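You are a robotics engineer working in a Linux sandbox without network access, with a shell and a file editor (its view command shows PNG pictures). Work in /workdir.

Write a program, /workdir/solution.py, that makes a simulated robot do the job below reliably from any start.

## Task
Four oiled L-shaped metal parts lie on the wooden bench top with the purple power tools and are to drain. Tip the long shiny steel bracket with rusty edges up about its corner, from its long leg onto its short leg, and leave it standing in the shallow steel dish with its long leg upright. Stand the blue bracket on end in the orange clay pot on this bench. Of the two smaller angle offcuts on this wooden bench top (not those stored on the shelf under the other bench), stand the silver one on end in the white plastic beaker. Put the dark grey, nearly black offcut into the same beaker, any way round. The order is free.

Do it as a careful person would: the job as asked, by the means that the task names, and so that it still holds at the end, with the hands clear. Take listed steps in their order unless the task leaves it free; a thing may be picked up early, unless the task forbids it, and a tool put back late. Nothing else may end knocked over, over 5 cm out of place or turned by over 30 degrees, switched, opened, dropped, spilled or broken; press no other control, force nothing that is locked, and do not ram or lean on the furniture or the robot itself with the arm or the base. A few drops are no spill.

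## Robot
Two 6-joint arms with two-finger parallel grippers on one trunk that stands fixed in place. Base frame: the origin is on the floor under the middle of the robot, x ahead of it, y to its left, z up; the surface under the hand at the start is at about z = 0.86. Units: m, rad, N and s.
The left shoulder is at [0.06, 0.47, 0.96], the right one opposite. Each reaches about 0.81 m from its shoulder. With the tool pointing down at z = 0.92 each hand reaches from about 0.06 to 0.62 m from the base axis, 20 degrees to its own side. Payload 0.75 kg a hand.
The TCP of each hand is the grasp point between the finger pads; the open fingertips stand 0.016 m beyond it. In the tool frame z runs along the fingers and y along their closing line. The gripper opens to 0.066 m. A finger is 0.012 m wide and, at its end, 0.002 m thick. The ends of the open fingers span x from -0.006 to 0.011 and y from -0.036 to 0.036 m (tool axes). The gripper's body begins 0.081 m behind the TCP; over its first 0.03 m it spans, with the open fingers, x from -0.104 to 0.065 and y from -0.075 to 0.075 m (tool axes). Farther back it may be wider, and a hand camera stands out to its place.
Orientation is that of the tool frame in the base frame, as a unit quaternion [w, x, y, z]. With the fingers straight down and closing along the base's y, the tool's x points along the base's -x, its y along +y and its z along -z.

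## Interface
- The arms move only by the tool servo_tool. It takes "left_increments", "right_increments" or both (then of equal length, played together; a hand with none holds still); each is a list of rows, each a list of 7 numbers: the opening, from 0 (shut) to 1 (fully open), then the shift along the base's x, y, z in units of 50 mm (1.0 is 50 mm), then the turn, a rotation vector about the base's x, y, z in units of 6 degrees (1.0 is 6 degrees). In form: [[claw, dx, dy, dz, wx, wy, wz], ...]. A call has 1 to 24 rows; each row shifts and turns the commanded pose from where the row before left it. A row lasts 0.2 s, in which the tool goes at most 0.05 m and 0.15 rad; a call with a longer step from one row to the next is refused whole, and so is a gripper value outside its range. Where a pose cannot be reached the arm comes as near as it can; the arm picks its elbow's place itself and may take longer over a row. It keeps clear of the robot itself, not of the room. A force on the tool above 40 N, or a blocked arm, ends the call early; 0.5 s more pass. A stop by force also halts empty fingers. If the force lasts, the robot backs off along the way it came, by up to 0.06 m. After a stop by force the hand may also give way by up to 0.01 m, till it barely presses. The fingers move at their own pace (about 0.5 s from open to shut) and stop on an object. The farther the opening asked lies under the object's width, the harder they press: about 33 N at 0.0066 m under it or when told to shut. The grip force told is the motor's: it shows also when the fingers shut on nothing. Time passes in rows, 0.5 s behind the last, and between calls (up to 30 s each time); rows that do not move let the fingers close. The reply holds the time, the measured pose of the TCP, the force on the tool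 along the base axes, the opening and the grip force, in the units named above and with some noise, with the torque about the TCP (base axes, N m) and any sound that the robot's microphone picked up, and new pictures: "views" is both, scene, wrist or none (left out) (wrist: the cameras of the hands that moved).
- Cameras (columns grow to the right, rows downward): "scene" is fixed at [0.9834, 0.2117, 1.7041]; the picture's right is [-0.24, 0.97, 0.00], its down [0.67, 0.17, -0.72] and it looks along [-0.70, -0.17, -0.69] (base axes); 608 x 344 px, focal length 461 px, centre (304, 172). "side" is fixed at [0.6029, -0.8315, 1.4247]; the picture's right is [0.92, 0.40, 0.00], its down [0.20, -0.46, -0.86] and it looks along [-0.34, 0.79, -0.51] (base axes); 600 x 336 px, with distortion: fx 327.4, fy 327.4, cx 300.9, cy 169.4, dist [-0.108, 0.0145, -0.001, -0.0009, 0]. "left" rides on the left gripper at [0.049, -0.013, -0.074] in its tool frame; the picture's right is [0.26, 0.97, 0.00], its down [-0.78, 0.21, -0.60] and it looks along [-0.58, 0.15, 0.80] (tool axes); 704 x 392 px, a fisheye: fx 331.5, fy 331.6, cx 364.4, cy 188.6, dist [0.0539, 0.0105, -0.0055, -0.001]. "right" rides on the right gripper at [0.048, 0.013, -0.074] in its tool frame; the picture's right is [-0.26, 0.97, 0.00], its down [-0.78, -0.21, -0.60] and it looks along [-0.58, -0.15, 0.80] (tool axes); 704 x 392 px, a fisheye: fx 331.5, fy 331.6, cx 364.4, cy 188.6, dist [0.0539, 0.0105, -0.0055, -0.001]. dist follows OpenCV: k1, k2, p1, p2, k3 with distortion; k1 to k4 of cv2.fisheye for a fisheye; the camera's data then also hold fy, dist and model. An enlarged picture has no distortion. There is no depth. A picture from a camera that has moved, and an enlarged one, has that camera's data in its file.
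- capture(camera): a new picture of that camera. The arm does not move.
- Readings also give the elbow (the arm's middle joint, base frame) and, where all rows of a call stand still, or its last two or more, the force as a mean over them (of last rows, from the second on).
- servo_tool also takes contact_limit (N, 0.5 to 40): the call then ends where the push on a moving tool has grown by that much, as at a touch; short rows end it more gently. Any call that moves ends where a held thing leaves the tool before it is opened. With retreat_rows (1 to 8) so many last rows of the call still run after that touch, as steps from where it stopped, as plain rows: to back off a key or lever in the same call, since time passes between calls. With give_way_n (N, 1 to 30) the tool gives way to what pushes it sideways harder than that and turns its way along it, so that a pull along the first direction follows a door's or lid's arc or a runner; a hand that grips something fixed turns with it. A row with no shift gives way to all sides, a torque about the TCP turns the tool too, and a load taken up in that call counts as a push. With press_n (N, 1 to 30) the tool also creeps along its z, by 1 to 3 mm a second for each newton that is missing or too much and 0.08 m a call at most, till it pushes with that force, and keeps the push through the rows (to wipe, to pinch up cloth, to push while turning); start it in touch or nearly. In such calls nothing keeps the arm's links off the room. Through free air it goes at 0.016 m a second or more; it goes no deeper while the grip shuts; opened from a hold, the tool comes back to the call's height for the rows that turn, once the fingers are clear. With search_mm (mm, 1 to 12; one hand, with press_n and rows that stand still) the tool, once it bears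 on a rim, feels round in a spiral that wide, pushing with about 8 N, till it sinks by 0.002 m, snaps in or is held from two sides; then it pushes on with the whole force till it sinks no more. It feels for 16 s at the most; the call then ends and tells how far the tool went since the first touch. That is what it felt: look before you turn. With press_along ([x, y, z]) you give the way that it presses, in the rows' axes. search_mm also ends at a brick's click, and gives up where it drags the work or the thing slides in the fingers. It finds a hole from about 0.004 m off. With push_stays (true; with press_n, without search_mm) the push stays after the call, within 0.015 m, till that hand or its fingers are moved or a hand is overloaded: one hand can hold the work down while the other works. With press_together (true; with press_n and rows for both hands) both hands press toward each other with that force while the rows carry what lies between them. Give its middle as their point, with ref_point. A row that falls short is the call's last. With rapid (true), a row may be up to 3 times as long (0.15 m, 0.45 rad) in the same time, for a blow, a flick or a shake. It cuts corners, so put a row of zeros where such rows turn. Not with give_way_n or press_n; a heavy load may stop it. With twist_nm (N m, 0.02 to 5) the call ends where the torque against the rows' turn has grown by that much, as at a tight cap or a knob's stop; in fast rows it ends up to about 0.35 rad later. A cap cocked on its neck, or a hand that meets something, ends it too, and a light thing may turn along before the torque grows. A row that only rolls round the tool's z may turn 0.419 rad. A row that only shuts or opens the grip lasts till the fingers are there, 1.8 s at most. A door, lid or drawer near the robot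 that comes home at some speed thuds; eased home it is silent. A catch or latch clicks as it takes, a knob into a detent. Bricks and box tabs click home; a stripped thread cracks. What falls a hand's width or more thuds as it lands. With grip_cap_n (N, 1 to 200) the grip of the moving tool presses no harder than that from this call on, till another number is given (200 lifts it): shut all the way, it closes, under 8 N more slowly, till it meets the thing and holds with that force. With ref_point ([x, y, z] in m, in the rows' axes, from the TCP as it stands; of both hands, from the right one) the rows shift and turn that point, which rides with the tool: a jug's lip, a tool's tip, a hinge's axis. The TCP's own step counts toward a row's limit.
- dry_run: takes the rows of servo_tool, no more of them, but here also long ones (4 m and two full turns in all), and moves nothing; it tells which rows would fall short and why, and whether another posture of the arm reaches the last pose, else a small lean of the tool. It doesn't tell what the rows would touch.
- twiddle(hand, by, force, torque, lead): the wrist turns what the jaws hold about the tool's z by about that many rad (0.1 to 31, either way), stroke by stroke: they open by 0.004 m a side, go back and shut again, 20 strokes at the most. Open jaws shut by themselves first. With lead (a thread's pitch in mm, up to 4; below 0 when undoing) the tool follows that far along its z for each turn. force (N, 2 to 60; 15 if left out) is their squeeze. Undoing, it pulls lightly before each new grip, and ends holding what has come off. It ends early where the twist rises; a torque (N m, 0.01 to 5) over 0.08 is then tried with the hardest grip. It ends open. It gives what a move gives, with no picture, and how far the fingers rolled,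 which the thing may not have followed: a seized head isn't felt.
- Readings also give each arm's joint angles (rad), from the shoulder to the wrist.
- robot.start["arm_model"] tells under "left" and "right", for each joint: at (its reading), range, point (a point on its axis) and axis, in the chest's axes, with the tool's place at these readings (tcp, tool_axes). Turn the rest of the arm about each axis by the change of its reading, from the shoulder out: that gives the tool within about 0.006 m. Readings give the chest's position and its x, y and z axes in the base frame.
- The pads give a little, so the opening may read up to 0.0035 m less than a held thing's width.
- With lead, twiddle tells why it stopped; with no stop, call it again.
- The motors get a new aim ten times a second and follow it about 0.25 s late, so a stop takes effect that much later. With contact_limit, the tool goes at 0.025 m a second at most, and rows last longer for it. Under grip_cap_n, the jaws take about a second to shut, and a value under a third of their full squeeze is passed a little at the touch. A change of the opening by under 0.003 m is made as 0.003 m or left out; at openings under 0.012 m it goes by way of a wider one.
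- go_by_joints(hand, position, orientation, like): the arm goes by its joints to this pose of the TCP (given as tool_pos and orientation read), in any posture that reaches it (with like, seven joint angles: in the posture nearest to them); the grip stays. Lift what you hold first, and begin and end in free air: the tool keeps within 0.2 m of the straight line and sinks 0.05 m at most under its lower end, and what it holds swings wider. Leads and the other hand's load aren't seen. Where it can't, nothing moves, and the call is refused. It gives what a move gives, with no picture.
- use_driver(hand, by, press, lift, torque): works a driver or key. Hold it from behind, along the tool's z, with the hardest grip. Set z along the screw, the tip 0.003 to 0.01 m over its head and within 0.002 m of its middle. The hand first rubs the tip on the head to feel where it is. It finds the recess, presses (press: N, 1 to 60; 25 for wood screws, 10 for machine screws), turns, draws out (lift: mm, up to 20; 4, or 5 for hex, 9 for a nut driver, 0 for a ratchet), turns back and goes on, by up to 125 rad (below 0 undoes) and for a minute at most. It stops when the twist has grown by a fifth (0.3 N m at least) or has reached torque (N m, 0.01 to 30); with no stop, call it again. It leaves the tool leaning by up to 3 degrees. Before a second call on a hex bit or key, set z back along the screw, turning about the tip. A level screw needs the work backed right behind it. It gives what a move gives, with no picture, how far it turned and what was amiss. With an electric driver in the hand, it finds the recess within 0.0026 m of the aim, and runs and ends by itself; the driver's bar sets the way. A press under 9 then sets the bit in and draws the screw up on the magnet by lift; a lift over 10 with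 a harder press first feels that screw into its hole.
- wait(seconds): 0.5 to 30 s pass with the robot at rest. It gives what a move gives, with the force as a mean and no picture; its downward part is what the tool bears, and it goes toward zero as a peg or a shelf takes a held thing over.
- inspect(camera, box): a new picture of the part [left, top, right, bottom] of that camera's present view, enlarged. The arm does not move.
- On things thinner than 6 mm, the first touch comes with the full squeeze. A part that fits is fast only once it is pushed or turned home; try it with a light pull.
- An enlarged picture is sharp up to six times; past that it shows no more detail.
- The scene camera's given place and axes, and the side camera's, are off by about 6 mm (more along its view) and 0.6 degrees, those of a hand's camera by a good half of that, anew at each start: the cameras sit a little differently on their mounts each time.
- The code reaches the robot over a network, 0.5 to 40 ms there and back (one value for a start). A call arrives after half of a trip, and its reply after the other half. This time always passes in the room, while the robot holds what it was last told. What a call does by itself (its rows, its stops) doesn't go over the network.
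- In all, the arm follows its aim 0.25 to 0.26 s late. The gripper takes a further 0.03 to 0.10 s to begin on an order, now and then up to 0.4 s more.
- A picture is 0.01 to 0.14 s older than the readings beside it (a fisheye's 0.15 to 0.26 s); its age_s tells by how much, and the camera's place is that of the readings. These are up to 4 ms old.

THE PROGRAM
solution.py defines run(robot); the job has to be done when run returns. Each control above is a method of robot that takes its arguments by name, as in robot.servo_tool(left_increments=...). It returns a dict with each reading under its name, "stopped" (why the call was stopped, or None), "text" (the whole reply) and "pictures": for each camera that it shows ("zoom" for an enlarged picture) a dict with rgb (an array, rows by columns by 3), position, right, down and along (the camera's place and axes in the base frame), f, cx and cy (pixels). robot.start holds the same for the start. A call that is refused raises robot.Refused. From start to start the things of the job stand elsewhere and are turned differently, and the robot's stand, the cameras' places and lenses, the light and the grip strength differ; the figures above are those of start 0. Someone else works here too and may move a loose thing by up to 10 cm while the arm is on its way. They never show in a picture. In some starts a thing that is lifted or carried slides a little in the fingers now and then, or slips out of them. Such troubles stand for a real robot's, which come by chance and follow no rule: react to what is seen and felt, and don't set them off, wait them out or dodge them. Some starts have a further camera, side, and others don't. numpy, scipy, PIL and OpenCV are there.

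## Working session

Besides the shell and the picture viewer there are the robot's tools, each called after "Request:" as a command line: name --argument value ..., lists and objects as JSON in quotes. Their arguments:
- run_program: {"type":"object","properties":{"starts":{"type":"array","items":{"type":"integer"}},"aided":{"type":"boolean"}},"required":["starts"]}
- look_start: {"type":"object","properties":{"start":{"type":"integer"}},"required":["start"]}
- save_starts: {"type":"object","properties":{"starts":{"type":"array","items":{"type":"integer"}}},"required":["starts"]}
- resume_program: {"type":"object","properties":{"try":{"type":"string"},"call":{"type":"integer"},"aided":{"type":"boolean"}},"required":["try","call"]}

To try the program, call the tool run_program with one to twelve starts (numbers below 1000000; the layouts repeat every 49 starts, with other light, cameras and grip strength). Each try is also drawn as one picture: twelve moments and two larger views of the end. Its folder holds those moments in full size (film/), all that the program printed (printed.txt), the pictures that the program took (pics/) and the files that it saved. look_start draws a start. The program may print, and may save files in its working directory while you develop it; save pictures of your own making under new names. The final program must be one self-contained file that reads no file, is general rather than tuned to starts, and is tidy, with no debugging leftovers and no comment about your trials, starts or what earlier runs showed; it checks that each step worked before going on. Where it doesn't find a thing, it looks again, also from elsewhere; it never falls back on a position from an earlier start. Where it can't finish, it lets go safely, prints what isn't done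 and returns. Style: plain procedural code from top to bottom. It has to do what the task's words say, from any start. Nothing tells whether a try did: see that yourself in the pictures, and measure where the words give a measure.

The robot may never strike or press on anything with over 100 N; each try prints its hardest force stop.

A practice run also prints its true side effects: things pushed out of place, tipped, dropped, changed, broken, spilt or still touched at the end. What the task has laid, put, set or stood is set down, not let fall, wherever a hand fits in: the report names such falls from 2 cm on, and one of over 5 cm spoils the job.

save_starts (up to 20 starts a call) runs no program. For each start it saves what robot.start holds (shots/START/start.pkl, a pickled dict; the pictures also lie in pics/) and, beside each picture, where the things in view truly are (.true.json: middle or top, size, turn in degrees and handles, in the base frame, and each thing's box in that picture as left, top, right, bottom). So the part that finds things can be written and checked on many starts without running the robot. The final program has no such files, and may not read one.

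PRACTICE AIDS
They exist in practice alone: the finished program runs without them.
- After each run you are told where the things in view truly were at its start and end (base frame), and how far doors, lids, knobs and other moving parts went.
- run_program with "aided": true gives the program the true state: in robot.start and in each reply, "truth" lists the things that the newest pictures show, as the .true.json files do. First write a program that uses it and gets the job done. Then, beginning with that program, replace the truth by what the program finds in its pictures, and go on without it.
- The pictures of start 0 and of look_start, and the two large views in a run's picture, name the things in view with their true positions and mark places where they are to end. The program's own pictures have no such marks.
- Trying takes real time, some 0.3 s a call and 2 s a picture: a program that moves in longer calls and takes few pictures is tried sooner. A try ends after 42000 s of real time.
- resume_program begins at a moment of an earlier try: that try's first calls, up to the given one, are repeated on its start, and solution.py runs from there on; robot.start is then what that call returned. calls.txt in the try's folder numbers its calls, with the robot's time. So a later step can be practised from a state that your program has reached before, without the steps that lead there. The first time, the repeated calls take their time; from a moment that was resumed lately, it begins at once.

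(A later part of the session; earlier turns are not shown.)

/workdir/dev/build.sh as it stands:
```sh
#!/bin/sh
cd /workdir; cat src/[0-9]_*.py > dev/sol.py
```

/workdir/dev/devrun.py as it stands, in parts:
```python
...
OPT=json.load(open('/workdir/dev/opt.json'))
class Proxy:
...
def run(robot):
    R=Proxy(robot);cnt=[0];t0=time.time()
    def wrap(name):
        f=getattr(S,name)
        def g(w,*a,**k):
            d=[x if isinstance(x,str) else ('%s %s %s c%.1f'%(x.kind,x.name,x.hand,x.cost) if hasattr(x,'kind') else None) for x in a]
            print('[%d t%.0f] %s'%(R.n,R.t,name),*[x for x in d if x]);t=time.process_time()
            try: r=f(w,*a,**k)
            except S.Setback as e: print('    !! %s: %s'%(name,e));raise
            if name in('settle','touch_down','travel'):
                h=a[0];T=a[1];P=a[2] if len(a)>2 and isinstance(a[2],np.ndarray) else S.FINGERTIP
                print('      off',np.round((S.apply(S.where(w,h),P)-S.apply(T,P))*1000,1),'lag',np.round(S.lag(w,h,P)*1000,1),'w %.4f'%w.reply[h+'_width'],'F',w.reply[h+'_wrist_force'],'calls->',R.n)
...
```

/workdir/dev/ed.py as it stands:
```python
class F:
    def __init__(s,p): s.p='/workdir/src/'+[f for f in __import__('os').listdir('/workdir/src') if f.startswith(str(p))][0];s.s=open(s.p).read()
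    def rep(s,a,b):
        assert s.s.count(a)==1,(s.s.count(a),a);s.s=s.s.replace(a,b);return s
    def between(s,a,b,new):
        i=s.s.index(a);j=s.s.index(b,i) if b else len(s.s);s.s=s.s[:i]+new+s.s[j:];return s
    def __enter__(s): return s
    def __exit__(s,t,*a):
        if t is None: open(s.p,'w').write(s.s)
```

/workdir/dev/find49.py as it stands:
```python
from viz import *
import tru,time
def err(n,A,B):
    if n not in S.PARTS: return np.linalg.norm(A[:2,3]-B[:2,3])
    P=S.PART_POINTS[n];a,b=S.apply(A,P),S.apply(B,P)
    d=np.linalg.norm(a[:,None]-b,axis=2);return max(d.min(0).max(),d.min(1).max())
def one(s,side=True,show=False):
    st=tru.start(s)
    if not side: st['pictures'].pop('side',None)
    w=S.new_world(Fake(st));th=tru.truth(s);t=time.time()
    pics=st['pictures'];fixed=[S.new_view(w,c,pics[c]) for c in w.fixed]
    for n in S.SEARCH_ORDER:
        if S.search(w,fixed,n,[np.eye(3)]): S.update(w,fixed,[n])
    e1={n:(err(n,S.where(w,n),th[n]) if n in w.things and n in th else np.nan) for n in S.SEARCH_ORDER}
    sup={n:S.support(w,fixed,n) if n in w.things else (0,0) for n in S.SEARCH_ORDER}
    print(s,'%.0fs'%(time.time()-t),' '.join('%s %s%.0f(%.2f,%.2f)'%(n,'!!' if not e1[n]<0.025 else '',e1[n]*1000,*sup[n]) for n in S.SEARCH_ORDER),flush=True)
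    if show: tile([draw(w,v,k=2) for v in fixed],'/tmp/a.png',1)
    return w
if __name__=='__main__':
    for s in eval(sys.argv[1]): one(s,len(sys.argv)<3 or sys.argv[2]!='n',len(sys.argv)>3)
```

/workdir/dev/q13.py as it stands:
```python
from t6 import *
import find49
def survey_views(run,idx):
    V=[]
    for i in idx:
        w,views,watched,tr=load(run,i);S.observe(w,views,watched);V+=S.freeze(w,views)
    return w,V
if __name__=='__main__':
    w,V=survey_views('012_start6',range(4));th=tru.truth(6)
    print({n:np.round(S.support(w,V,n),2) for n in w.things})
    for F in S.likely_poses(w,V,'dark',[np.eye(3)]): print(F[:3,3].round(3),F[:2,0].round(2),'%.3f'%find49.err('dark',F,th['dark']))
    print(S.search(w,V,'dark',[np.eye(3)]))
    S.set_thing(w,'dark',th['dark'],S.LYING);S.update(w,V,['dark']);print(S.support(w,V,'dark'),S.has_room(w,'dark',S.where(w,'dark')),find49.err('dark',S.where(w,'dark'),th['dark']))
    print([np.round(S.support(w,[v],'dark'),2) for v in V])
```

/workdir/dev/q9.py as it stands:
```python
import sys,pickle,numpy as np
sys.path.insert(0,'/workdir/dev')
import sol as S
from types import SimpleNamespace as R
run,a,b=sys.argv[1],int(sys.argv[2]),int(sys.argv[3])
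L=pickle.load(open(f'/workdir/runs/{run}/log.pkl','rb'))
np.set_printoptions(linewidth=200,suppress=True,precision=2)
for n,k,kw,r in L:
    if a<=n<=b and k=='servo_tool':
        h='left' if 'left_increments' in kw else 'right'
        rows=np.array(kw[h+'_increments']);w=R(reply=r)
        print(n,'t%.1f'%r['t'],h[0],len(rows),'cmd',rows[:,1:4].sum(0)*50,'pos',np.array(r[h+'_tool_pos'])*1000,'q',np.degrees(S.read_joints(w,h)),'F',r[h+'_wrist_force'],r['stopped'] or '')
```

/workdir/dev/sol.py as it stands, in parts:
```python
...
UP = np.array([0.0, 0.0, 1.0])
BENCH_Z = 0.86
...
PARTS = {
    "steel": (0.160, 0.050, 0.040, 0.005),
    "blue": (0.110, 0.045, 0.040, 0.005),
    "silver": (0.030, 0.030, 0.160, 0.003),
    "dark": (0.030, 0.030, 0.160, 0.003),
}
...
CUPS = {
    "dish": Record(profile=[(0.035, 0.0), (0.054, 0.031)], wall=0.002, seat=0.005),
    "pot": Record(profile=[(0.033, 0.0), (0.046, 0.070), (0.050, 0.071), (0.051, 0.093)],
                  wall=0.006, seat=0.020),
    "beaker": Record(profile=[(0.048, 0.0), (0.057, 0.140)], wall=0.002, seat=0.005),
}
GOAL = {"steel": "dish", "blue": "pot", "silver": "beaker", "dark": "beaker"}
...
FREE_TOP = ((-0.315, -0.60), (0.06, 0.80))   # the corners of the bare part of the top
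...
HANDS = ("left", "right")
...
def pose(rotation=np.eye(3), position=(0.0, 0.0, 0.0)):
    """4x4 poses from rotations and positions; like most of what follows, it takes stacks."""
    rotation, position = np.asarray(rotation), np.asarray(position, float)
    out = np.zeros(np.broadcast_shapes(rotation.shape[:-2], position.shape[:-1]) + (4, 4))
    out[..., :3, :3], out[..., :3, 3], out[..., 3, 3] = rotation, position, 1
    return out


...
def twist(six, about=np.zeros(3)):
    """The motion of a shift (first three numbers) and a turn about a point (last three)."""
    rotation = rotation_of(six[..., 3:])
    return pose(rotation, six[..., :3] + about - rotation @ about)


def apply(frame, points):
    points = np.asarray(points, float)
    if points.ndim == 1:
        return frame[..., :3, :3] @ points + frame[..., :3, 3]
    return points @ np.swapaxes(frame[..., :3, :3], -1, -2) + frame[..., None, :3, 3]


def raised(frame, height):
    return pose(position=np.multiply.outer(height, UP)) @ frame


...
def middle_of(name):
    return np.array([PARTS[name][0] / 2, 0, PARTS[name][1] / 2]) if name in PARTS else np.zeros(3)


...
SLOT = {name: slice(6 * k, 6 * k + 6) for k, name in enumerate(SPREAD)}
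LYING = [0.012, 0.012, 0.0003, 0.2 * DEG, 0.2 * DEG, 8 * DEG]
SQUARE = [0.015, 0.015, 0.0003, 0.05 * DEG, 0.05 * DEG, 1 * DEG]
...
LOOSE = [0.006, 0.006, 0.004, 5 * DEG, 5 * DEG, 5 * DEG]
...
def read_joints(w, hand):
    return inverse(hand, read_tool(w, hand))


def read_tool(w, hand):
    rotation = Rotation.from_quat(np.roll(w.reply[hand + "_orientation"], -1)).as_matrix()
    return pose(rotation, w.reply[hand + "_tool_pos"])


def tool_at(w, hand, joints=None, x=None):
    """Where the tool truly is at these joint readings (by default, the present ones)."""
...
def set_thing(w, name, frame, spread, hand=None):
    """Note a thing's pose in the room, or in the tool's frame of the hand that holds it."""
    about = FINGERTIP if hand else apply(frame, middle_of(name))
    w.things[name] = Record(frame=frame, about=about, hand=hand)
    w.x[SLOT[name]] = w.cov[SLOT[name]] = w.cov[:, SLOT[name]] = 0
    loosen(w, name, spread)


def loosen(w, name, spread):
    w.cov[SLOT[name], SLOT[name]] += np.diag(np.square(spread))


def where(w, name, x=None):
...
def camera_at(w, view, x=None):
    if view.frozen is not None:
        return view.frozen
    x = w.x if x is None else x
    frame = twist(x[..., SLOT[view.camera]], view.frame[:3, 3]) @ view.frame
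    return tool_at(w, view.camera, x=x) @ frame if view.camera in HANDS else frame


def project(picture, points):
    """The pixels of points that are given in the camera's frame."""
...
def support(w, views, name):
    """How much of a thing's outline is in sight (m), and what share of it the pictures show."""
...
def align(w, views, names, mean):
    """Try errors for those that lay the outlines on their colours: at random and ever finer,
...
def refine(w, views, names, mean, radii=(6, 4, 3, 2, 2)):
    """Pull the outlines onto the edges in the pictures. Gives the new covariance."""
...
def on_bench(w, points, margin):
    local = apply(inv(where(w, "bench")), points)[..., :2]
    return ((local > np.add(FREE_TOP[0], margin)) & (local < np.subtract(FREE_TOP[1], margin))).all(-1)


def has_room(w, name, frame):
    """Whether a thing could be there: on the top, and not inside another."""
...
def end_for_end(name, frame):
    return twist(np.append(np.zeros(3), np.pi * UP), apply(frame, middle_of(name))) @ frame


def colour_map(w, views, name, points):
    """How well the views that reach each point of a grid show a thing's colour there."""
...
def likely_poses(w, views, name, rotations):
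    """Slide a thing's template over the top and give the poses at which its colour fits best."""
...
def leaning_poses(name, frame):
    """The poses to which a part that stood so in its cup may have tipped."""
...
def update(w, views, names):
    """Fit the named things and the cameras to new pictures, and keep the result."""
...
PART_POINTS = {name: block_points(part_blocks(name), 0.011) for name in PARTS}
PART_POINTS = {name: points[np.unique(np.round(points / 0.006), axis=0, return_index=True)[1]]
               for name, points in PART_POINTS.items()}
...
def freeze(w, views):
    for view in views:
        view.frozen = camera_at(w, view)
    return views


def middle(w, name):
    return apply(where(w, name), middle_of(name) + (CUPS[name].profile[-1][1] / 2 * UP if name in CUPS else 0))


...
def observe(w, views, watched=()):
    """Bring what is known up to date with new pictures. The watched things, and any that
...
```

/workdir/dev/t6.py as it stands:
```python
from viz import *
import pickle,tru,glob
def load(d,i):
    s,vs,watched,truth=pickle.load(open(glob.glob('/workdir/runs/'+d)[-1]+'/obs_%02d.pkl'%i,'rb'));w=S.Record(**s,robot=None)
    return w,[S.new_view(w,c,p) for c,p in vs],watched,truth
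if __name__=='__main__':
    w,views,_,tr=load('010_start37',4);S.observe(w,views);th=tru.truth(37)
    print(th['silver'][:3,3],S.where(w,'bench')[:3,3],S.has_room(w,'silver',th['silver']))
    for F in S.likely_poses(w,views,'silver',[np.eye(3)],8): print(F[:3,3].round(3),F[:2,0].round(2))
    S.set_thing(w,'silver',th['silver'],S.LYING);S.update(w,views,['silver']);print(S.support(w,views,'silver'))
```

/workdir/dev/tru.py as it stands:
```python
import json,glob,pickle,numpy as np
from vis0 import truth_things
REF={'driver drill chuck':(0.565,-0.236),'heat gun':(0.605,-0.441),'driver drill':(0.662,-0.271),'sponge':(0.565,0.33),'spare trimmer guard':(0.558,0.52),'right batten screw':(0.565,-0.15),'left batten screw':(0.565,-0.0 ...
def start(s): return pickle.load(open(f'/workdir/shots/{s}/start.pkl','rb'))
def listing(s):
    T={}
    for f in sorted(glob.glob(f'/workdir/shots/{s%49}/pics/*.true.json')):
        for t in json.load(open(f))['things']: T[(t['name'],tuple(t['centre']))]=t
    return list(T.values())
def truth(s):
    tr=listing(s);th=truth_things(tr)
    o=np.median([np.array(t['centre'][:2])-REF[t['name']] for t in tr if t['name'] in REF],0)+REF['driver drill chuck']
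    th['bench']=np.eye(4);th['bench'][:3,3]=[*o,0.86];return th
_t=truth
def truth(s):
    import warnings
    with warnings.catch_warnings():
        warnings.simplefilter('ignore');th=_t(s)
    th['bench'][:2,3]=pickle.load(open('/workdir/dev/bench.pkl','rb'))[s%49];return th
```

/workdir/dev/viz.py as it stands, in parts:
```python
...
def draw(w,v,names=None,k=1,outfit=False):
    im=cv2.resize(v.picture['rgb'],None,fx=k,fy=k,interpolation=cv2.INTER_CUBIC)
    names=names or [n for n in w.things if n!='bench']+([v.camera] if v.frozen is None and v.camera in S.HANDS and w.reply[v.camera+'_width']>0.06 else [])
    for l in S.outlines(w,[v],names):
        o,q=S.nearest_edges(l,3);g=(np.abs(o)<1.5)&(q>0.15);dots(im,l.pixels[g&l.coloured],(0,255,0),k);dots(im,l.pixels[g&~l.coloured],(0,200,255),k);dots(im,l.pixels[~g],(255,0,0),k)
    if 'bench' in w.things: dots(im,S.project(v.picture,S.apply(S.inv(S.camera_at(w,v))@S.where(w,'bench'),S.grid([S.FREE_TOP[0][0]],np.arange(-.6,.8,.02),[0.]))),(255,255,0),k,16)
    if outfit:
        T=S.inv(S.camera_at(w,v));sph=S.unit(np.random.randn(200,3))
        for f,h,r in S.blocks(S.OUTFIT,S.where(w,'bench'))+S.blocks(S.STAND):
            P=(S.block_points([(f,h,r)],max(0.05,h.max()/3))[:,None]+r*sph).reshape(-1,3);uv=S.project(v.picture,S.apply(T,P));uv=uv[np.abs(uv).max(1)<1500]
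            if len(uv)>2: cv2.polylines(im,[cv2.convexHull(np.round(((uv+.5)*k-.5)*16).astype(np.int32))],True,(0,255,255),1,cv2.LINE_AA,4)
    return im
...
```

View /tmp/a.png

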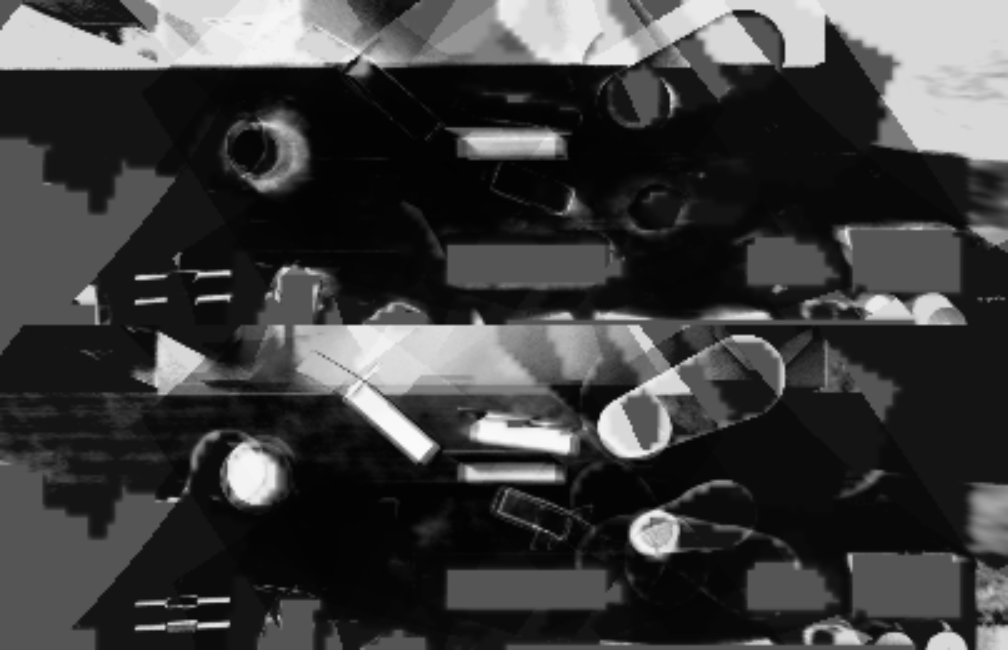

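```bash
cd /workdir/dev; export OMP_NUM_THREADS=1 OPENBLAS_NUM_THREADS=1; python - <<'E'
from ed import F
with F(1) as f:
    f.rep("FREE_TOP = ((-0.315, -0.60), (0.06, 0.80))","FREE_TOP = ((-0.315, -0.58), (0.06, 0.66))")
with F(4) as f:
    f.rep("np.arange(y0 + 0.2, y1 - 0.1, 0.035)","np.arange(y0 + 0.18, y1 - 0.05, 0.035)")
with F(3) as f:
    f.rep('''        low, high = np.add(FREE_TOP, where(w, "bench")[:2, 3]) + [[-0.04], [0.04]]
''','''        low, high = np.add(FREE_TOP, where(w, "bench")[:2, 3]) + [[-0.06], [0.06]]
''')
    f.rep('''    layers, peaks = {}, []
''','''    layers, peaks, within = {}, [], name == "bench" or on_bench(w, cells, 0.0)
''')
    f.rep("layers[level] = np.pad(colour_map(w, views, name, cells + 0.01 * level * UP), pad)",
          "layer = colour_map(w, views, name, cells + 0.01 * level * UP)\n            layers[level] = np.pad(layer, pad, mode=\"edge\")")
    f.rep("& (score > 0.1)\n","& (score > 0.1) & within\n")
    f.between("    chosen, corners = [], 0.05 * np.eye(3)","def remembered",'''    chosen, corners, needed = [], np.vstack([middle_of(name), 0.05 * np.eye(3)]), 0.0
    for score, frame in sorted(peaks, key=lambda peak: -peak[0]):
        if len(chosen) >= (10 if name in PARTS else 4) or score < needed:
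            break
        gaps = norm(apply(np.reshape(chosen, (-1, 4, 4)), corners) - apply(frame, corners), axis=2)
        crowded = (gaps[:, 0] < 0.06).sum() >= 6
        if not crowded and gaps.max(1).min(initial=1) > 0.03 and has_room(w, name, frame):
            chosen += [frame] + [end_for_end(name, frame)] * (name in PARTS)
            needed = max(needed, 0.45 * score)
    return chosen


''')
E
sh build.sh; python q13.py; cat > q15.py <<'E'
from q13 import *
w,V=survey_views('012_start6',range(4));print([(v.camera,np.round(S.support(w,[v],'steel'),2)) for v in V])
ims=[]
for v in V[:3]+V[8:9]:
    p=S.project(v.picture,S.apply(S.inv(S.camera_at(w,v)),S.middle(w,'steel'))).astype(int)
    raw=cv2.resize(v.picture['rgb'],None,fx=3,fy=3,interpolation=cv2.INTER_CUBIC);im=draw(w,v,['steel'],3)
    cut=lambda a:np.pad(a,((300,300),(300,300),(0,0)))[p[1]*3+100:p[1]*3+500,p[0]*3+100:p[0]*3+500]
    ims.append(np.vstack([cut(raw),cut(im)]))
cv2.imwrite('/tmp/a.png',np.hstack(ims)[...,::-1])
E
python q15.py
```

```text
{'bench': array([4.38, 0.6 ]), 'pot': array([3.5 , 0.75]), 'beaker': array([2.66, 0.67]), 'blue': array([2.46, 0.7 ]), 'dish': array([1.36, 0.77]), 'steel': array([5.57, 0.47]), 'silver': array([2.83, 0.71])}
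[0.315 0.055 0.86 ] [1. 0.] 0.007
[0.345 0.055 0.86 ] [-1.  0.] 0.026
[0.332 0.013 0.86 ] [-0.92  0.38] 0.050
[0.304 0.025 0.86 ] [ 0.92 -0.38] 0.050
[[ 0.99997961  0.00628989 -0.00110166  0.31756771]
 [-0.00628942  0.99998013  0.0004318   0.05542838]
 [ 0.00110435 -0.00042486  0.9999993   0.85954089]
 [ 0.          0.          0.          1.        ]]
(np.float64(3.3005547169811327), np.float64(0.7807621979832831)) True 0.006153354997095815
[array([0.43, 0.82]), array([0.43, 0.81]), array([0.46, 0.57]), array([0., 0.]), array([0.17, 0.75]), array([0.27, 0.89]), array([0.43, 0.76]), array([0.43, 0.8 ]), array([0.4, 0.8]), array([0.07, 0.76]), array([0.19, 0.99])]
[('scene', array([0.8 , 0.29])), ('side', array([1.06, 0.33])), ('right', array([0.22, 0.25])), ('scene', array([0.42, 0.55])), ('side', array([1.06, 0.41])), ('right', array([0.34, 0.61])), ('scene', array([0.44, 0.71])), ('side', array([0.81, 0.54])), ('left', array([0.42, 0.88])), ('scene', array([0., 0.])), ('left', array([0., 0.]))]
```

View /tmp/a.png

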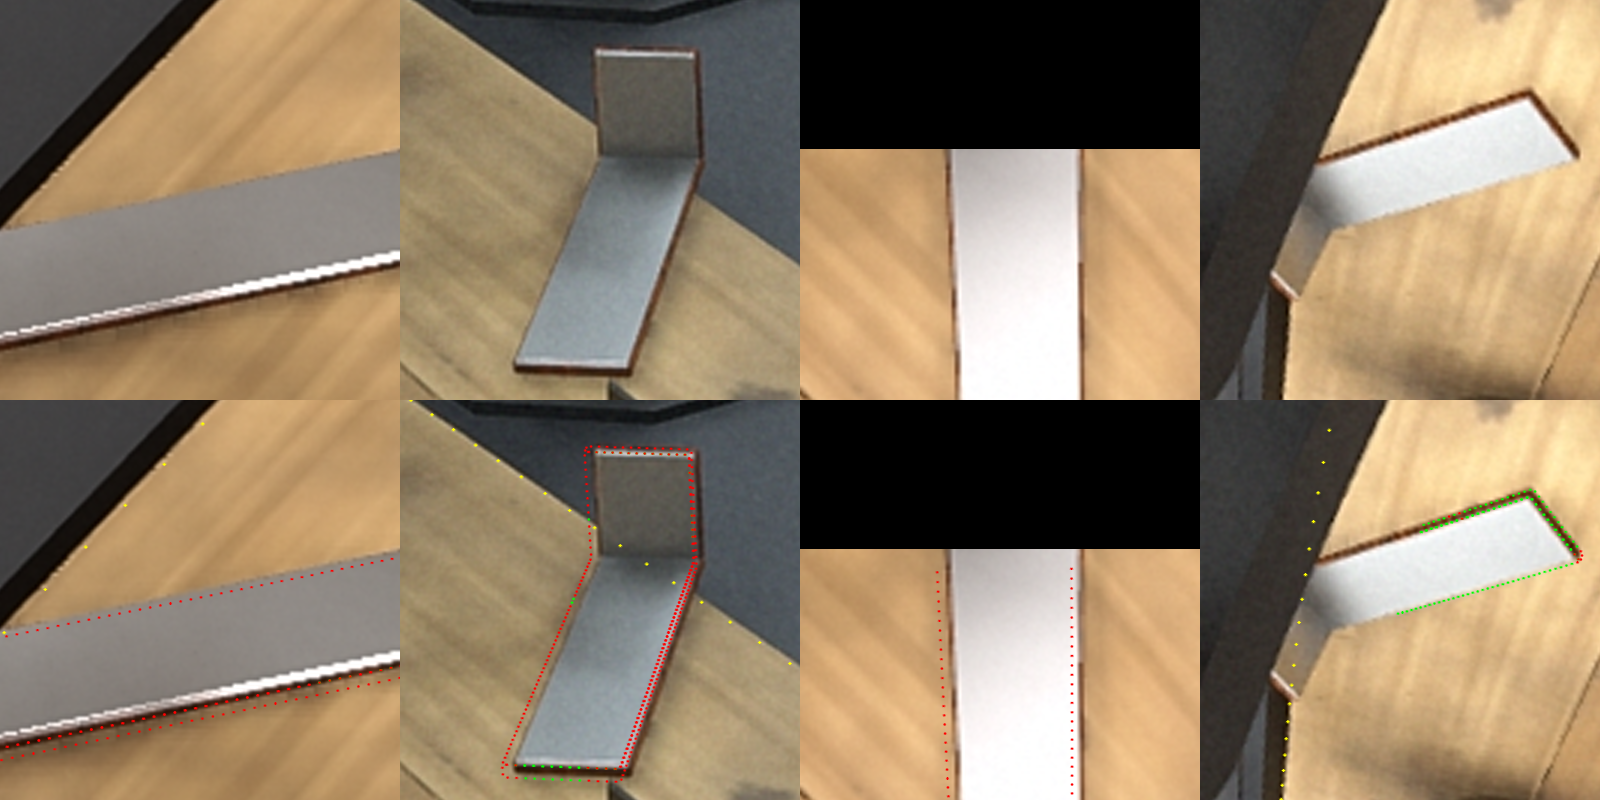

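```bash
cd /workdir/dev; export OMP_NUM_THREADS=1 OPENBLAS_NUM_THREADS=1; python - <<'E'
from ed import F
with F(3) as f:
    f.rep('''    frame = pose(axes.as_matrix(), picture["position"])
    if camera in HANDS:
        frame = inv(read_tool(w, camera)) @ frame
''','''    frame, joints = pose(axes.as_matrix(), picture["position"]), None
    if camera in HANDS:
        frame, joints = inv(read_tool(w, camera)) @ frame, read_joints(w, camera)
''')
    f.rep("frozen=None, arms=None)","joints=joints, drift=None, arms=None)")
    f.between("def camera_at","def project",'''def camera_at(w, view, x=None):
    x = (w.x if x is None else x).copy()
    frame = twist(x[..., SLOT[view.camera]], view.frame[:3, 3]) @ view.frame
    if view.drift is not None:
        x[..., SLOT[view.camera + " drift"]] = view.drift
    return tool_at(w, view.camera, view.joints, x) @ frame if view.camera in HANDS else frame


''')
    f.rep("cameras = [np.broadcast_to(camera_at(w, view, steps), (len(steps), 4, 4)) for view in views]","cameras = [camera_at(w, view, steps) for view in views]")
with F(5) as f:
    f.between("def freeze","def middle(",'''def freeze(w, views):
    """Keep views for use after the arm has moved on."""
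    for view in views:
        if view.camera in HANDS:
            view.drift = w.x[SLOT[view.camera + " drift"]].copy()
    return views


''')
E
sed -i 's/v.frozen is None/v.drift is None/' viz.py; sh build.sh; python q13.py; python q15.py
```

```text
{'bench': array([4.37, 0.81]), 'pot': array([3.51, 0.82]), 'beaker': array([2.65, 0.75]), 'blue': array([2.46, 0.88]), 'dish': array([1.35, 0.94]), 'steel': array([5.6 , 0.68]), 'silver': array([2.9 , 0.92])}
[0.315 0.055 0.86 ] [1. 0.] 0.007
[0.345 0.055 0.86 ] [-1.  0.] 0.026
[0.332 0.013 0.86 ] [-0.92  0.38] 0.050
[0.304 0.025 0.86 ] [ 0.92 -0.38] 0.050
[0.344 0.089 0.86 ] [-0.92  0.38] 0.058
[0.316 0.101 0.86 ] [ 0.92 -0.38] 0.058
[0.34  0.041 0.86 ] [-0.92 -0.38] 0.043
[0.312 0.029 0.86 ] [0.92 0.38] 0.043
[ 0.323 -0.296  0.86 ] [ 0.5  -0.87] 0.393
[ 0.338 -0.322  0.86 ] [-0.5   0.87] 0.394
[[ 0.99999526  0.00042611 -0.00304795  0.31888454]
 [-0.0004196   0.99999763  0.00213436  0.05702745]
 [ 0.00304885 -0.00213307  0.99999308  0.85976938]
 [ 0.          0.          0.          1.        ]]
(np.float64(3.306611320754717), np.float64(0.8451690035167225)) True 0.005179174111393572
[array([0.43, 0.9 ]), array([0.43, 0.86]), array([0.47, 0.72]), array([0., 0.]), array([0.17, 0.82]), array([0.27, 0.9 ]), array([0.43, 0.91]), array([0.43, 0.82]), array([0.4 , 0.77]), array([0.06, 0.85]), array([0.19, 1.  ])]
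[('scene', array([0.8 , 0.83])), ('side', array([1.06, 0.57])), ('right', array([0.22, 0.76])), ('scene', array([0.42, 0.67])), ('side', array([1.06, 0.6 ])), ('right', array([0.37, 0.88])), ('scene', array([0.44, 0.77])), ('side', array([0.81, 0.54])), ('left', array([0.43, 0.89])), ('scene', array([0., 0.])), ('left', array([0., 0.]))]
```

```bash
cd /workdir/dev; export OMP_NUM_THREADS=1 OPENBLAS_NUM_THREADS=1; cat > q16.py <<'E'
from t6 import *
import copy
name=sys.argv[1]
cases=[('012_start6',2),('012_start6',3),('012_start0',2),('012_start0',3),('012_start0',13),('012_start0',15),('012_start0',22),('011_start3',2),('011_start3',3),('010_start25',2),('010_start37',3),('010_start1',3)]
data=[]
for r,i in cases:
    try: w,V,wa,tr=load(r,i)
    except Exception as e: print(e);continue
    if name in w.things and 'lost' in vars(w): data.append((w,V))
for prof in eval(sys.argv[2]):
    S.CUPS[name].profile=prof;out=[]
    for w0,V in data:
        w=copy.deepcopy(w0);S.loosen(w,name,S.NUDGED);S.update(w,V,list(w.things));out.append(S.support(w,V,name)[1])
    print(prof,np.round(out,2),'%.3f'%np.mean(out),flush=True)
E
python q16.py beaker '[[(a,0.),(b,h)] for a,b,h in[(.048,.057,.14),(.048,.056,.14),(.048,.055,.14),(.047,.056,.14),(.049,.056,.14),(.046,.056,.14),(.048,.056,.138),(.048,.056,.142)]]'; python - <<'E'
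import json
for t in json.load(open('/workdir/shots/0/pics/000_scene.true.json')) if __import__('os').path.exists('/workdir/shots/0/pics/000_scene.true.json') else []:
    print(t) if isinstance(t,dict) and t.get('name') in('plastic beaker','clay pot','steel parts dish') else None
E
```

```text
[(0.048, 0.0), (0.057, 0.14)] [0.75 0.76 0.67 0.73 0.52 0.6  0.74] 0.682
[(0.048, 0.0), (0.056, 0.14)] [0.7  0.72 0.69 0.62 0.62 0.67 0.67] 0.671
[(0.048, 0.0), (0.055, 0.14)] [0.6  0.66 0.64 0.64 0.55 0.61 0.59] 0.613
[(0.047, 0.0), (0.056, 0.14)] [0.63 0.7  0.67 0.58 0.62 0.58 0.57] 0.620
[(0.049, 0.0), (0.056, 0.14)] [0.73 0.61 0.74 0.64 0.57 0.66 0.68] 0.661
[(0.046, 0.0), (0.056, 0.14)] [0.56 0.64 0.64 0.55 0.59 0.57 0.57] 0.588
[(0.048, 0.0), (0.056, 0.138)] [0.6  0.67 0.69 0.55 0.41 0.5  0.54] 0.566
[(0.048, 0.0), (0.056, 0.142)] [0.74 0.73 0.7  0.72 0.68 0.7  0.66] 0.705
```

```bash
cd /workdir/dev; export OMP_NUM_THREADS=1 OPENBLAS_NUM_THREADS=1; python q16.py beaker '[[(a,0.),(b,h)] for a,b,h in[(.049,.057,.14),(.049,.057,.141),(.049,.0565,.142),(.049,.057,.142),(.05,.057,.141),(.049,.0575,.141),(.049,.056,.143)]]' > /tmp/o1 & python - <<'E'
from t6 import *
w,V,wa,tr=load('012_start0',15);print([ (t['name'],t['size']) for t in tr][:8]);S.observe(w,V,wa)
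ims=[]
for v in V:
    p=S.project(v.picture,S.apply(S.inv(S.camera_at(w,v)),S.middle(w,'beaker'))).astype(int)
    raw=cv2.resize(v.picture['rgb'],None,fx=2,fy=2,interpolation=cv2.INTER_CUBIC);im=draw(w,v,['beaker'],2)
    cut=lambda a:np.pad(a,((400,400),(400,400),(0,0)))[p[1]*2+150:p[1]*2+650,p[0]*2+150:p[0]*2+650]
    ims.append(np.vstack([cut(raw),cut(im)]))
cv2.imwrite('/tmp/a.png',np.hstack(ims)[...,::-1])
E
wait; cat /tmp/o1
```

```text
[('gate bracket', [0.16, 0.04, 0.05]), ('steel parts dish', [0.11, 0.107, 0.031]), ('powder coated bracket', [0.11, 0.04, 0.045]), ('clay pot', [0.102, 0.102, 0.093]), ('angle offcut', [0.16, 0.03, 0.03]), ('plastic beaker', [0.116, 0.113, 0.14]), ('angle offcut', [0.16, 0.03, 0.03]), ('gate bracket', [0.16, 0.04, 0.05])]
[(0.049, 0.0), (0.057, 0.14)] [0.8  0.82 0.71 0.8  0.59 0.66 0.82] 0.745
[(0.049, 0.0), (0.057, 0.141)] [0.8  0.9  0.74 0.82 0.66 0.75 0.84] 0.786
[(0.049, 0.0), (0.0565, 0.142)] [0.8  0.83 0.77 0.8  0.71 0.72 0.79] 0.775
[(0.049, 0.0), (0.057, 0.142)] [0.83 0.91 0.76 0.88 0.78 0.83 0.84] 0.835
[(0.05, 0.0), (0.057, 0.141)] [0.89 0.95 0.84 0.91 0.82 0.89 0.89] 0.885
[(0.049, 0.0), (0.0575, 0.141)] [0.89 0.95 0.83 0.89 0.84 0.9  0.89] 0.884
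[(0.049, 0.0), (0.056, 0.143)] [0.74 0.72 0.76 0.71 0.72 0.64 0.7 ] 0.714
```

View /tmp/a.png

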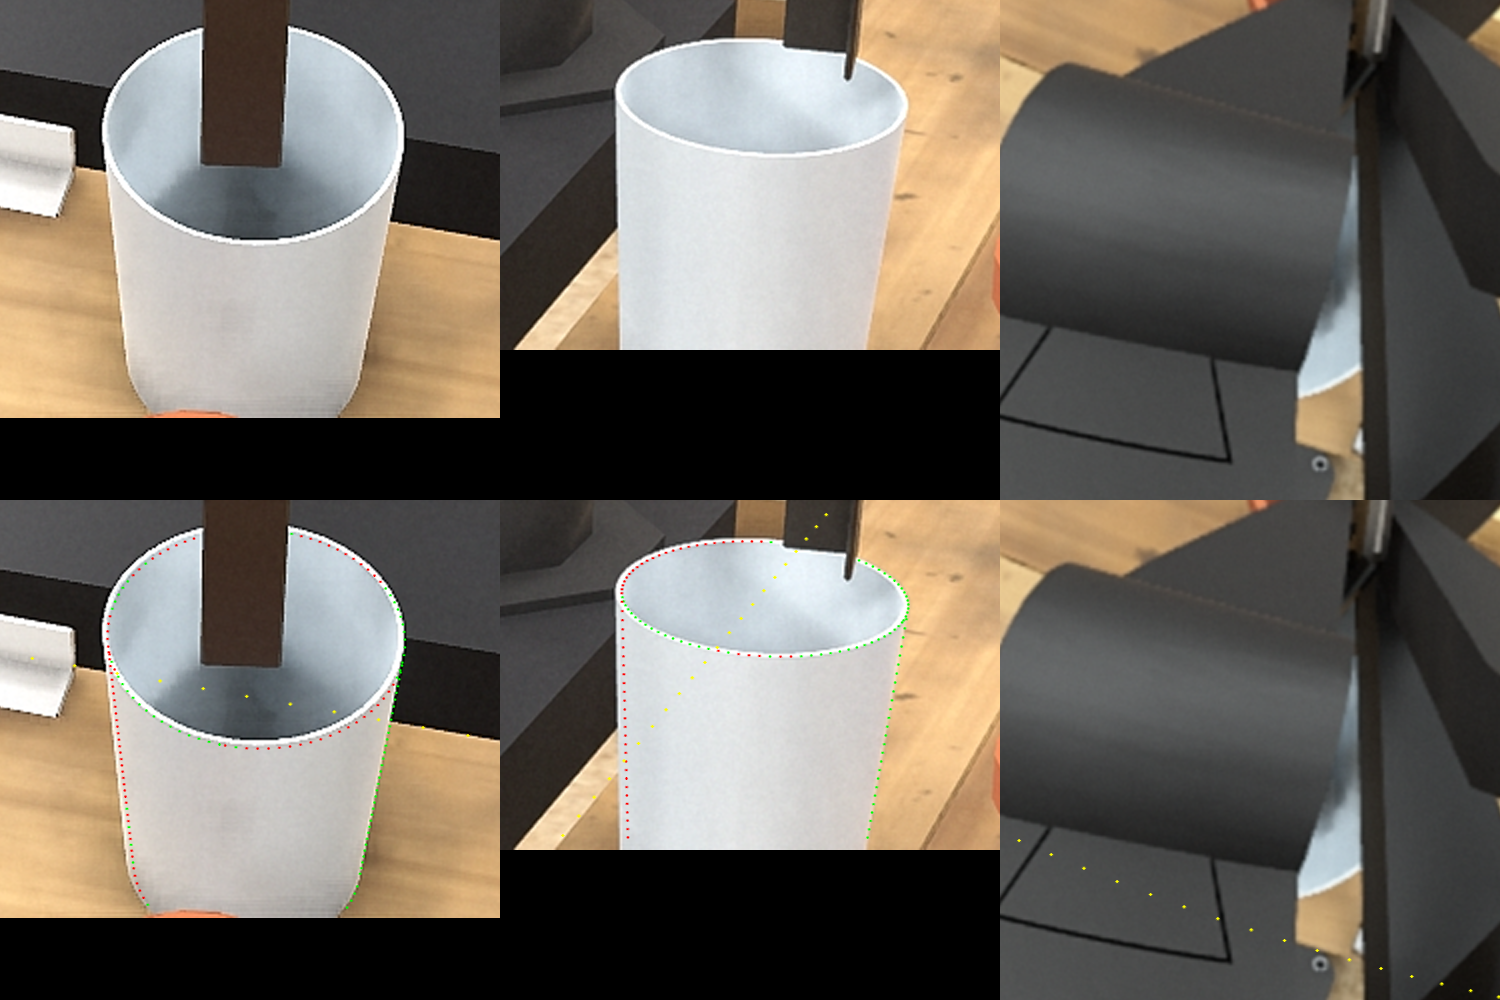

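```bash
cd /workdir/dev; export OMP_NUM_THREADS=1 OPENBLAS_NUM_THREADS=1; (python q16.py beaker '[[(a,0.),(b,h)] for a,b,h in[(.05,.0575,.141),(.0505,.0575,.141),(.051,.0575,.141),(.05,.058,.141),(.05,.0575,.14),(.05,.0575,.142),(.051,.058,.141)]]'; python q16.py dish '[[(.035,0.),(b,h)] for b,h in[(.054,.031),(.055,.031),(.053,.031),(.054,.03),(.054,.032)]]') > /tmp/o1 & python q16.py pot '[[(a,0.),(b,.07),(c,.071),(d,h)] for a,b,c,d,h in[(.033,.046,.05,.051,.093),(.034,.046,.05,.051,.093),(.032,.046,.05,.051,.093),(.033,.047,.05,.051,.093),(.033,.045,.05,.051,.093),(.033,.046,.051,.051,.093),(.033,.046,.05,.052,.093),(.033,.046,.05,.051,.094),(.033,.046,.05,.051,.092),(.033,.046,.049,.05,.093)]]'; wait; cat /tmp/o1
```

```text
[(0.033, 0.0), (0.046, 0.07), (0.05, 0.071), (0.051, 0.093)] [0.78 0.91 0.67 0.69 0.68 0.76 0.81] 0.756
[(0.034, 0.0), (0.046, 0.07), (0.05, 0.071), (0.051, 0.093)] [0.61 0.83 0.62 0.59 0.68 0.77 0.8 ] 0.699
[(0.032, 0.0), (0.046, 0.07), (0.05, 0.071), (0.051, 0.093)] [0.83 0.9  0.67 0.78 0.69 0.76 0.85] 0.783
[(0.033, 0.0), (0.047, 0.07), (0.05, 0.071), (0.051, 0.093)] [0.74 0.89 0.67 0.65 0.68 0.74 0.83] 0.741
[(0.033, 0.0), (0.045, 0.07), (0.05, 0.071), (0.051, 0.093)] [0.78 0.9  0.64 0.71 0.69 0.77 0.83] 0.762
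[(0.033, 0.0), (0.046, 0.07), (0.051, 0.071), (0.051, 0.093)] [0.77 0.9  0.66 0.69 0.61 0.69 0.83] 0.734
[(0.033, 0.0), (0.046, 0.07), (0.05, 0.071), (0.052, 0.093)] [0.7  0.81 0.61 0.57 0.55 0.58 0.78] 0.657
[(0.033, 0.0), (0.046, 0.07), (0.05, 0.071), (0.051, 0.094)] [0.84 0.84 0.63 0.71 0.76 0.68 0.78] 0.749
[(0.033, 0.0), (0.046, 0.07), (0.05, 0.071), (0.051, 0.092)] [0.75 0.9  0.61 0.67 0.52 0.63 0.82] 0.698
[(0.033, 0.0), (0.046, 0.07), (0.049, 0.071), (0.05, 0.093)] [0.67 0.85 0.69 0.7  0.57 0.59 0.7 ] 0.680
[(0.05, 0.0), (0.0575, 0.141)] [0.94 0.98 0.93 0.95 0.93 0.96 0.92] 0.945
[(0.0505, 0.0), (0.0575, 0.141)] [0.88 0.99 0.85 0.9  0.91 0.95 0.89] 0.911
[(0.051, 0.0), (0.0575, 0.141)] [0.85 0.95 0.72 0.84 0.84 0.85 0.85] 0.843
[(0.05, 0.0), (0.058, 0.141)] [0.97 0.99 0.95 0.94 0.97 0.96 0.94] 0.959
[(0.05, 0.0), (0.0575, 0.14)] [0.9  0.97 0.84 0.87 0.79 0.91 0.9 ] 0.885
[(0.05, 0.0), (0.0575, 0.142)] [0.96 0.98 0.94 0.95 0.97 0.96 0.92] 0.954
[(0.051, 0.0), (0.058, 0.141)] [0.84 0.94 0.73 0.82 0.83 0.85 0.83] 0.833
[(0.035, 0.0), (0.054, 0.031)] [1.   0.   0.54 0.   0.84 0.94 0.  ] 0.474
[(0.035, 0.0), (0.055, 0.031)] [0.99 0.   0.64 0.   0.87 0.98 0.  ] 0.498
[(0.035, 0.0), (0.053, 0.031)] [0.99 0.   0.46 0.   0.75 0.69 0.  ] 0.413
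[(0.035, 0.0), (0.054, 0.03)] [1.   0.   0.52 0.   0.85 0.96 0.  ] 0.476
[(0.035, 0.0), (0.054, 0.032)] [1.   0.   0.57 0.   0.85 0.92 0.  ] 0.477
```

```bash
cd /workdir/dev; export OMP_NUM_THREADS=1 OPENBLAS_NUM_THREADS=1; (python q16.py dish '[[(.035,0.),(b,h)] for b,h in[(.055,.031),(.0545,.031),(.0555,.031),(.055,.0305),(.055,.032)]]') > /tmp/o1 & python q16.py pot '[[(a,0.),(b,e),(c,e+.001),(d,h)] for a,b,c,d,h,e in[(.032,.0455,.05,.051,.0935,.07),(.031,.0455,.05,.051,.0935,.07),(.032,.0455,.0495,.0505,.0935,.07),(.032,.0455,.049,.051,.0935,.07),(.032,.0455,.05,.051,.0935,.073),(.032,.044,.05,.051,.0935,.073),(.032,.0455,.05,.051,.0935,.067)]]'; wait; cat /tmp/o1
```

```text
[(0.032, 0.0), (0.0455, 0.07), (0.05, 0.07100000000000001), (0.051, 0.0935)] [0.84 0.89 0.66 0.8  0.75 0.73 0.85] 0.789
[(0.031, 0.0), (0.0455, 0.07), (0.05, 0.07100000000000001), (0.051, 0.0935)] [0.79 0.8  0.63 0.74 0.75 0.73 0.84] 0.754
[(0.032, 0.0), (0.0455, 0.07), (0.0495, 0.07100000000000001), (0.0505, 0.0935)] [0.85 0.89 0.66 0.78 0.55 0.76 0.8 ] 0.756
[(0.032, 0.0), (0.0455, 0.07), (0.049, 0.07100000000000001), (0.051, 0.0935)] [0.84 0.88 0.68 0.8  0.76 0.73 0.85] 0.792
[(0.032, 0.0), (0.0455, 0.073), (0.05, 0.074), (0.051, 0.0935)] [0.81 0.85 0.65 0.76 0.78 0.78 0.83] 0.782
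[(0.032, 0.0), (0.044, 0.073), (0.05, 0.074), (0.051, 0.0935)] [0.74 0.8  0.59 0.71 0.5  0.76 0.79] 0.700
[(0.032, 0.0), (0.0455, 0.067), (0.05, 0.068), (0.051, 0.0935)] [0.85 0.9  0.66 0.81 0.74 0.7  0.82] 0.784
[(0.035, 0.0), (0.055, 0.031)] [0.99 0.   0.64 0.   0.87 0.98 0.  ] 0.498
[(0.035, 0.0), (0.0545, 0.031)] [1.   0.   0.59 0.   0.86 0.97 0.  ] 0.488
[(0.035, 0.0), (0.0555, 0.031)] [0.99 0.   0.71 0.   0.86 0.97 0.  ] 0.505
[(0.035, 0.0), (0.055, 0.0305)] [1.   0.   0.64 0.   0.86 0.99 0.  ] 0.498
[(0.035, 0.0), (0.055, 0.032)] [1.   0.   0.68 0.   0.86 0.98 0.  ] 0.503
```

```bash
cd /workdir/dev; export OMP_NUM_THREADS=1 OPENBLAS_NUM_THREADS=1; python - <<'E'
from ed import F
with F(1) as f:
    f.rep("[(0.035, 0.0), (0.054, 0.031)]","[(0.035, 0.0), (0.055, 0.031)]")
    f.rep("[(0.033, 0.0), (0.046, 0.070), (0.050, 0.071), (0.051, 0.093)]","[(0.032, 0.0), (0.0455, 0.070), (0.0495, 0.071), (0.051, 0.0935)]")
    f.rep("[(0.048, 0.0), (0.057, 0.140)], wall=0.002","[(0.050, 0.0), (0.0578, 0.1413)], wall=0.003")
with F(3) as f:
    f.between("def try_poses","def swivelled_poses",'''def can_rest(w, name, frame):
    """Whether a part's lowest point is at a height at which its cup or the top can bear it."""
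    height = apply(frame, PART_POINTS[name])[:, 2].min() - BENCH_Z
    return -0.005 < height < CUPS[GOAL[name]].seat + 0.008


def try_poses(w, views, name, frames, spread, needed, hand=None, possible=None):
    """Fit a thing from each of these poses (in the tool's frame, if a hand holds it). Gives the
    best possible fit that shows the needed share of its outline and beats the present pose."""
    def evidence():
        seen, share = support(w, views, name)
        return seen * (share - 0.35), share

    kept, winner = (w.x, w.cov, w.things), None
    best = max(1.1 * evidence()[0] + 0.02 if name in w.things else 0, 0.01 if hand else 0.04)
    for frame in frames:
        w.x, w.cov, w.things = kept[0].copy(), kept[1].copy(), dict(kept[2])
        set_thing(w, name, frame, spread, hand)
        mean = w.x.copy()
        align(w, views, [name], mean)
        refine(w, views, [name], mean, (4, 3, 2))
        (score, share), frame = evidence(), where(w, name)
        if score > best and share > needed and (hand or possible(w, name, frame)):
            best, winner = score, inv(where(w, hand)) @ frame if hand else frame
    w.x, w.cov, w.things = kept
    return winner


def search(w, views, name, rotations, needed=0.45):
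    """Look all over the top for a thing that rests in one of these rotations."""
    frames = likely_poses(w, views, name, rotations)
    spread = SQUARE if name == "bench" else LYING
    return try_poses(w, views, name, frames, spread, needed, possible=has_room)


def search_cup(w, views, name, frame, needed):
    """Look for a part that stood so in its cup and may have tipped."""
    return try_poses(w, views, name, leaning_poses(name, frame), LOOSE, needed, possible=can_rest)


''')
with F(5) as f:
    f.rep("frame = try_poses(w, views, name, leaning_poses(name, where(w, name)), LOOSE, 0.45)","frame = search_cup(w, views, name, where(w, name), 0.5)")
    f.rep("fallen = try_poses(w, views, name, leaning_poses(name, raised(frame, -drop)), LOOSE, 0.4)","fallen = search_cup(w, views, name, raised(frame, -drop), 0.4)")
E
sh build.sh; python - <<'E'
import pickle,glob
print('no side:',[s for s in range(51) if 'side' not in pickle.load(open(f'/workdir/shots/{s}/start.pkl','rb'))['pictures']])
E
python - <<'E'
from t6 import *
w,V,wa,tr=load('012_start0',22);S.observe(w,V,wa);print({n:np.round(S.support(w,V,n),2) for n in wa},S.where(w,'silver').round(3))
E
python plan49.py '[0,8,33]'
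```

```text
no side: []
{'beaker': array([1.94, 0.93]), 'silver': array([0.53, 0.37]), 'dark': array([0.43, 0.63])} [[-0.989  0.049 -0.141  0.345]
 [ 0.139 -0.053 -0.989  0.114]
 [-0.056 -0.997  0.046  0.958]
 [ 0.     0.     0.     1.   ]]
0 17s steel r 0.7/0.3 f1 40>-30 s0 | silver r 3.3/1.4 l40 | dark l 3.9/0.8 l30 | SHIFT blue r 6.3 | blue l 4.0/0.9 f1 -30>-60 s0
8 12s dark l 2.3/0.3 l45 | silver l 2.6/0.7 l50 | SHIFT steel r 3.4 | steel r 0.9/0.3 f1 -10>-60 s0 | SHIFT blue l 4.3 | blue l 1.3/0.3 f1 40>-30 s0
33 15s silver l 2.3/0.3 l40 | SHIFT steel r 1.9 | steel r 0.6/0.4 f1 30>-60 s0 | SHIFT dark l 3.9 | dark l 2.6/0.6 l45 | SHIFT blue l 3.6 | blue l 1.3/0.4 f1 0>-40 s0
```

```bash
cd /workdir; python - <<'E'
import pickle,glob
for d in sorted(glob.glob('shots/*'),key=lambda d:int(d.split('/')[1]))[48:]:
    print(d,list(pickle.load(open(d+'/start.pkl','rb'))['pictures']))
E
cp dev/wrapper.py solution.py; cat solution.py
```

```text
shots/48 ['scene', 'right', 'left', 'side']
shots/49 ['scene', 'right', 'left', 'side']
shots/50 ['scene', 'right', 'left', 'side']
shots/1000 ['scene', 'right', 'left', 'side']
shots/2001 ['scene', 'right', 'left', 'side']
shots/31337 ['scene', 'right', 'left', 'side']
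shots/77777 ['scene', 'right', 'left', 'side']
shots/123456 ['scene', 'right', 'left', 'side']
shots/500001 ['scene', 'right', 'left', 'side']
shots/654321 ['scene', 'right', 'left', 'side']
shots/999999 ['scene', 'right', 'left', 'side']
import sys; sys.path.insert(0,'/workdir/dev')
from devrun import run
```

```bash
cd /workdir/dev; python - <<'E'
s=open('devrun.py').read()
s=s.replace("    R=Proxy(robot);cnt=[0]","    R=Proxy(robot)\n    if OPT.get('noside'): R.start=dict(R.start,pictures={k:v for k,v in R.start['pictures'].items() if k!='side'})\n    cnt=[0]")
open('devrun.py','w').write(s)
E
grep -n "noside" devrun.py
```

```text
40:    if OPT.get('noside'): R.start=dict(R.start,pictures={k:v for k,v in R.start['pictures'].items() if k!='side'})
```

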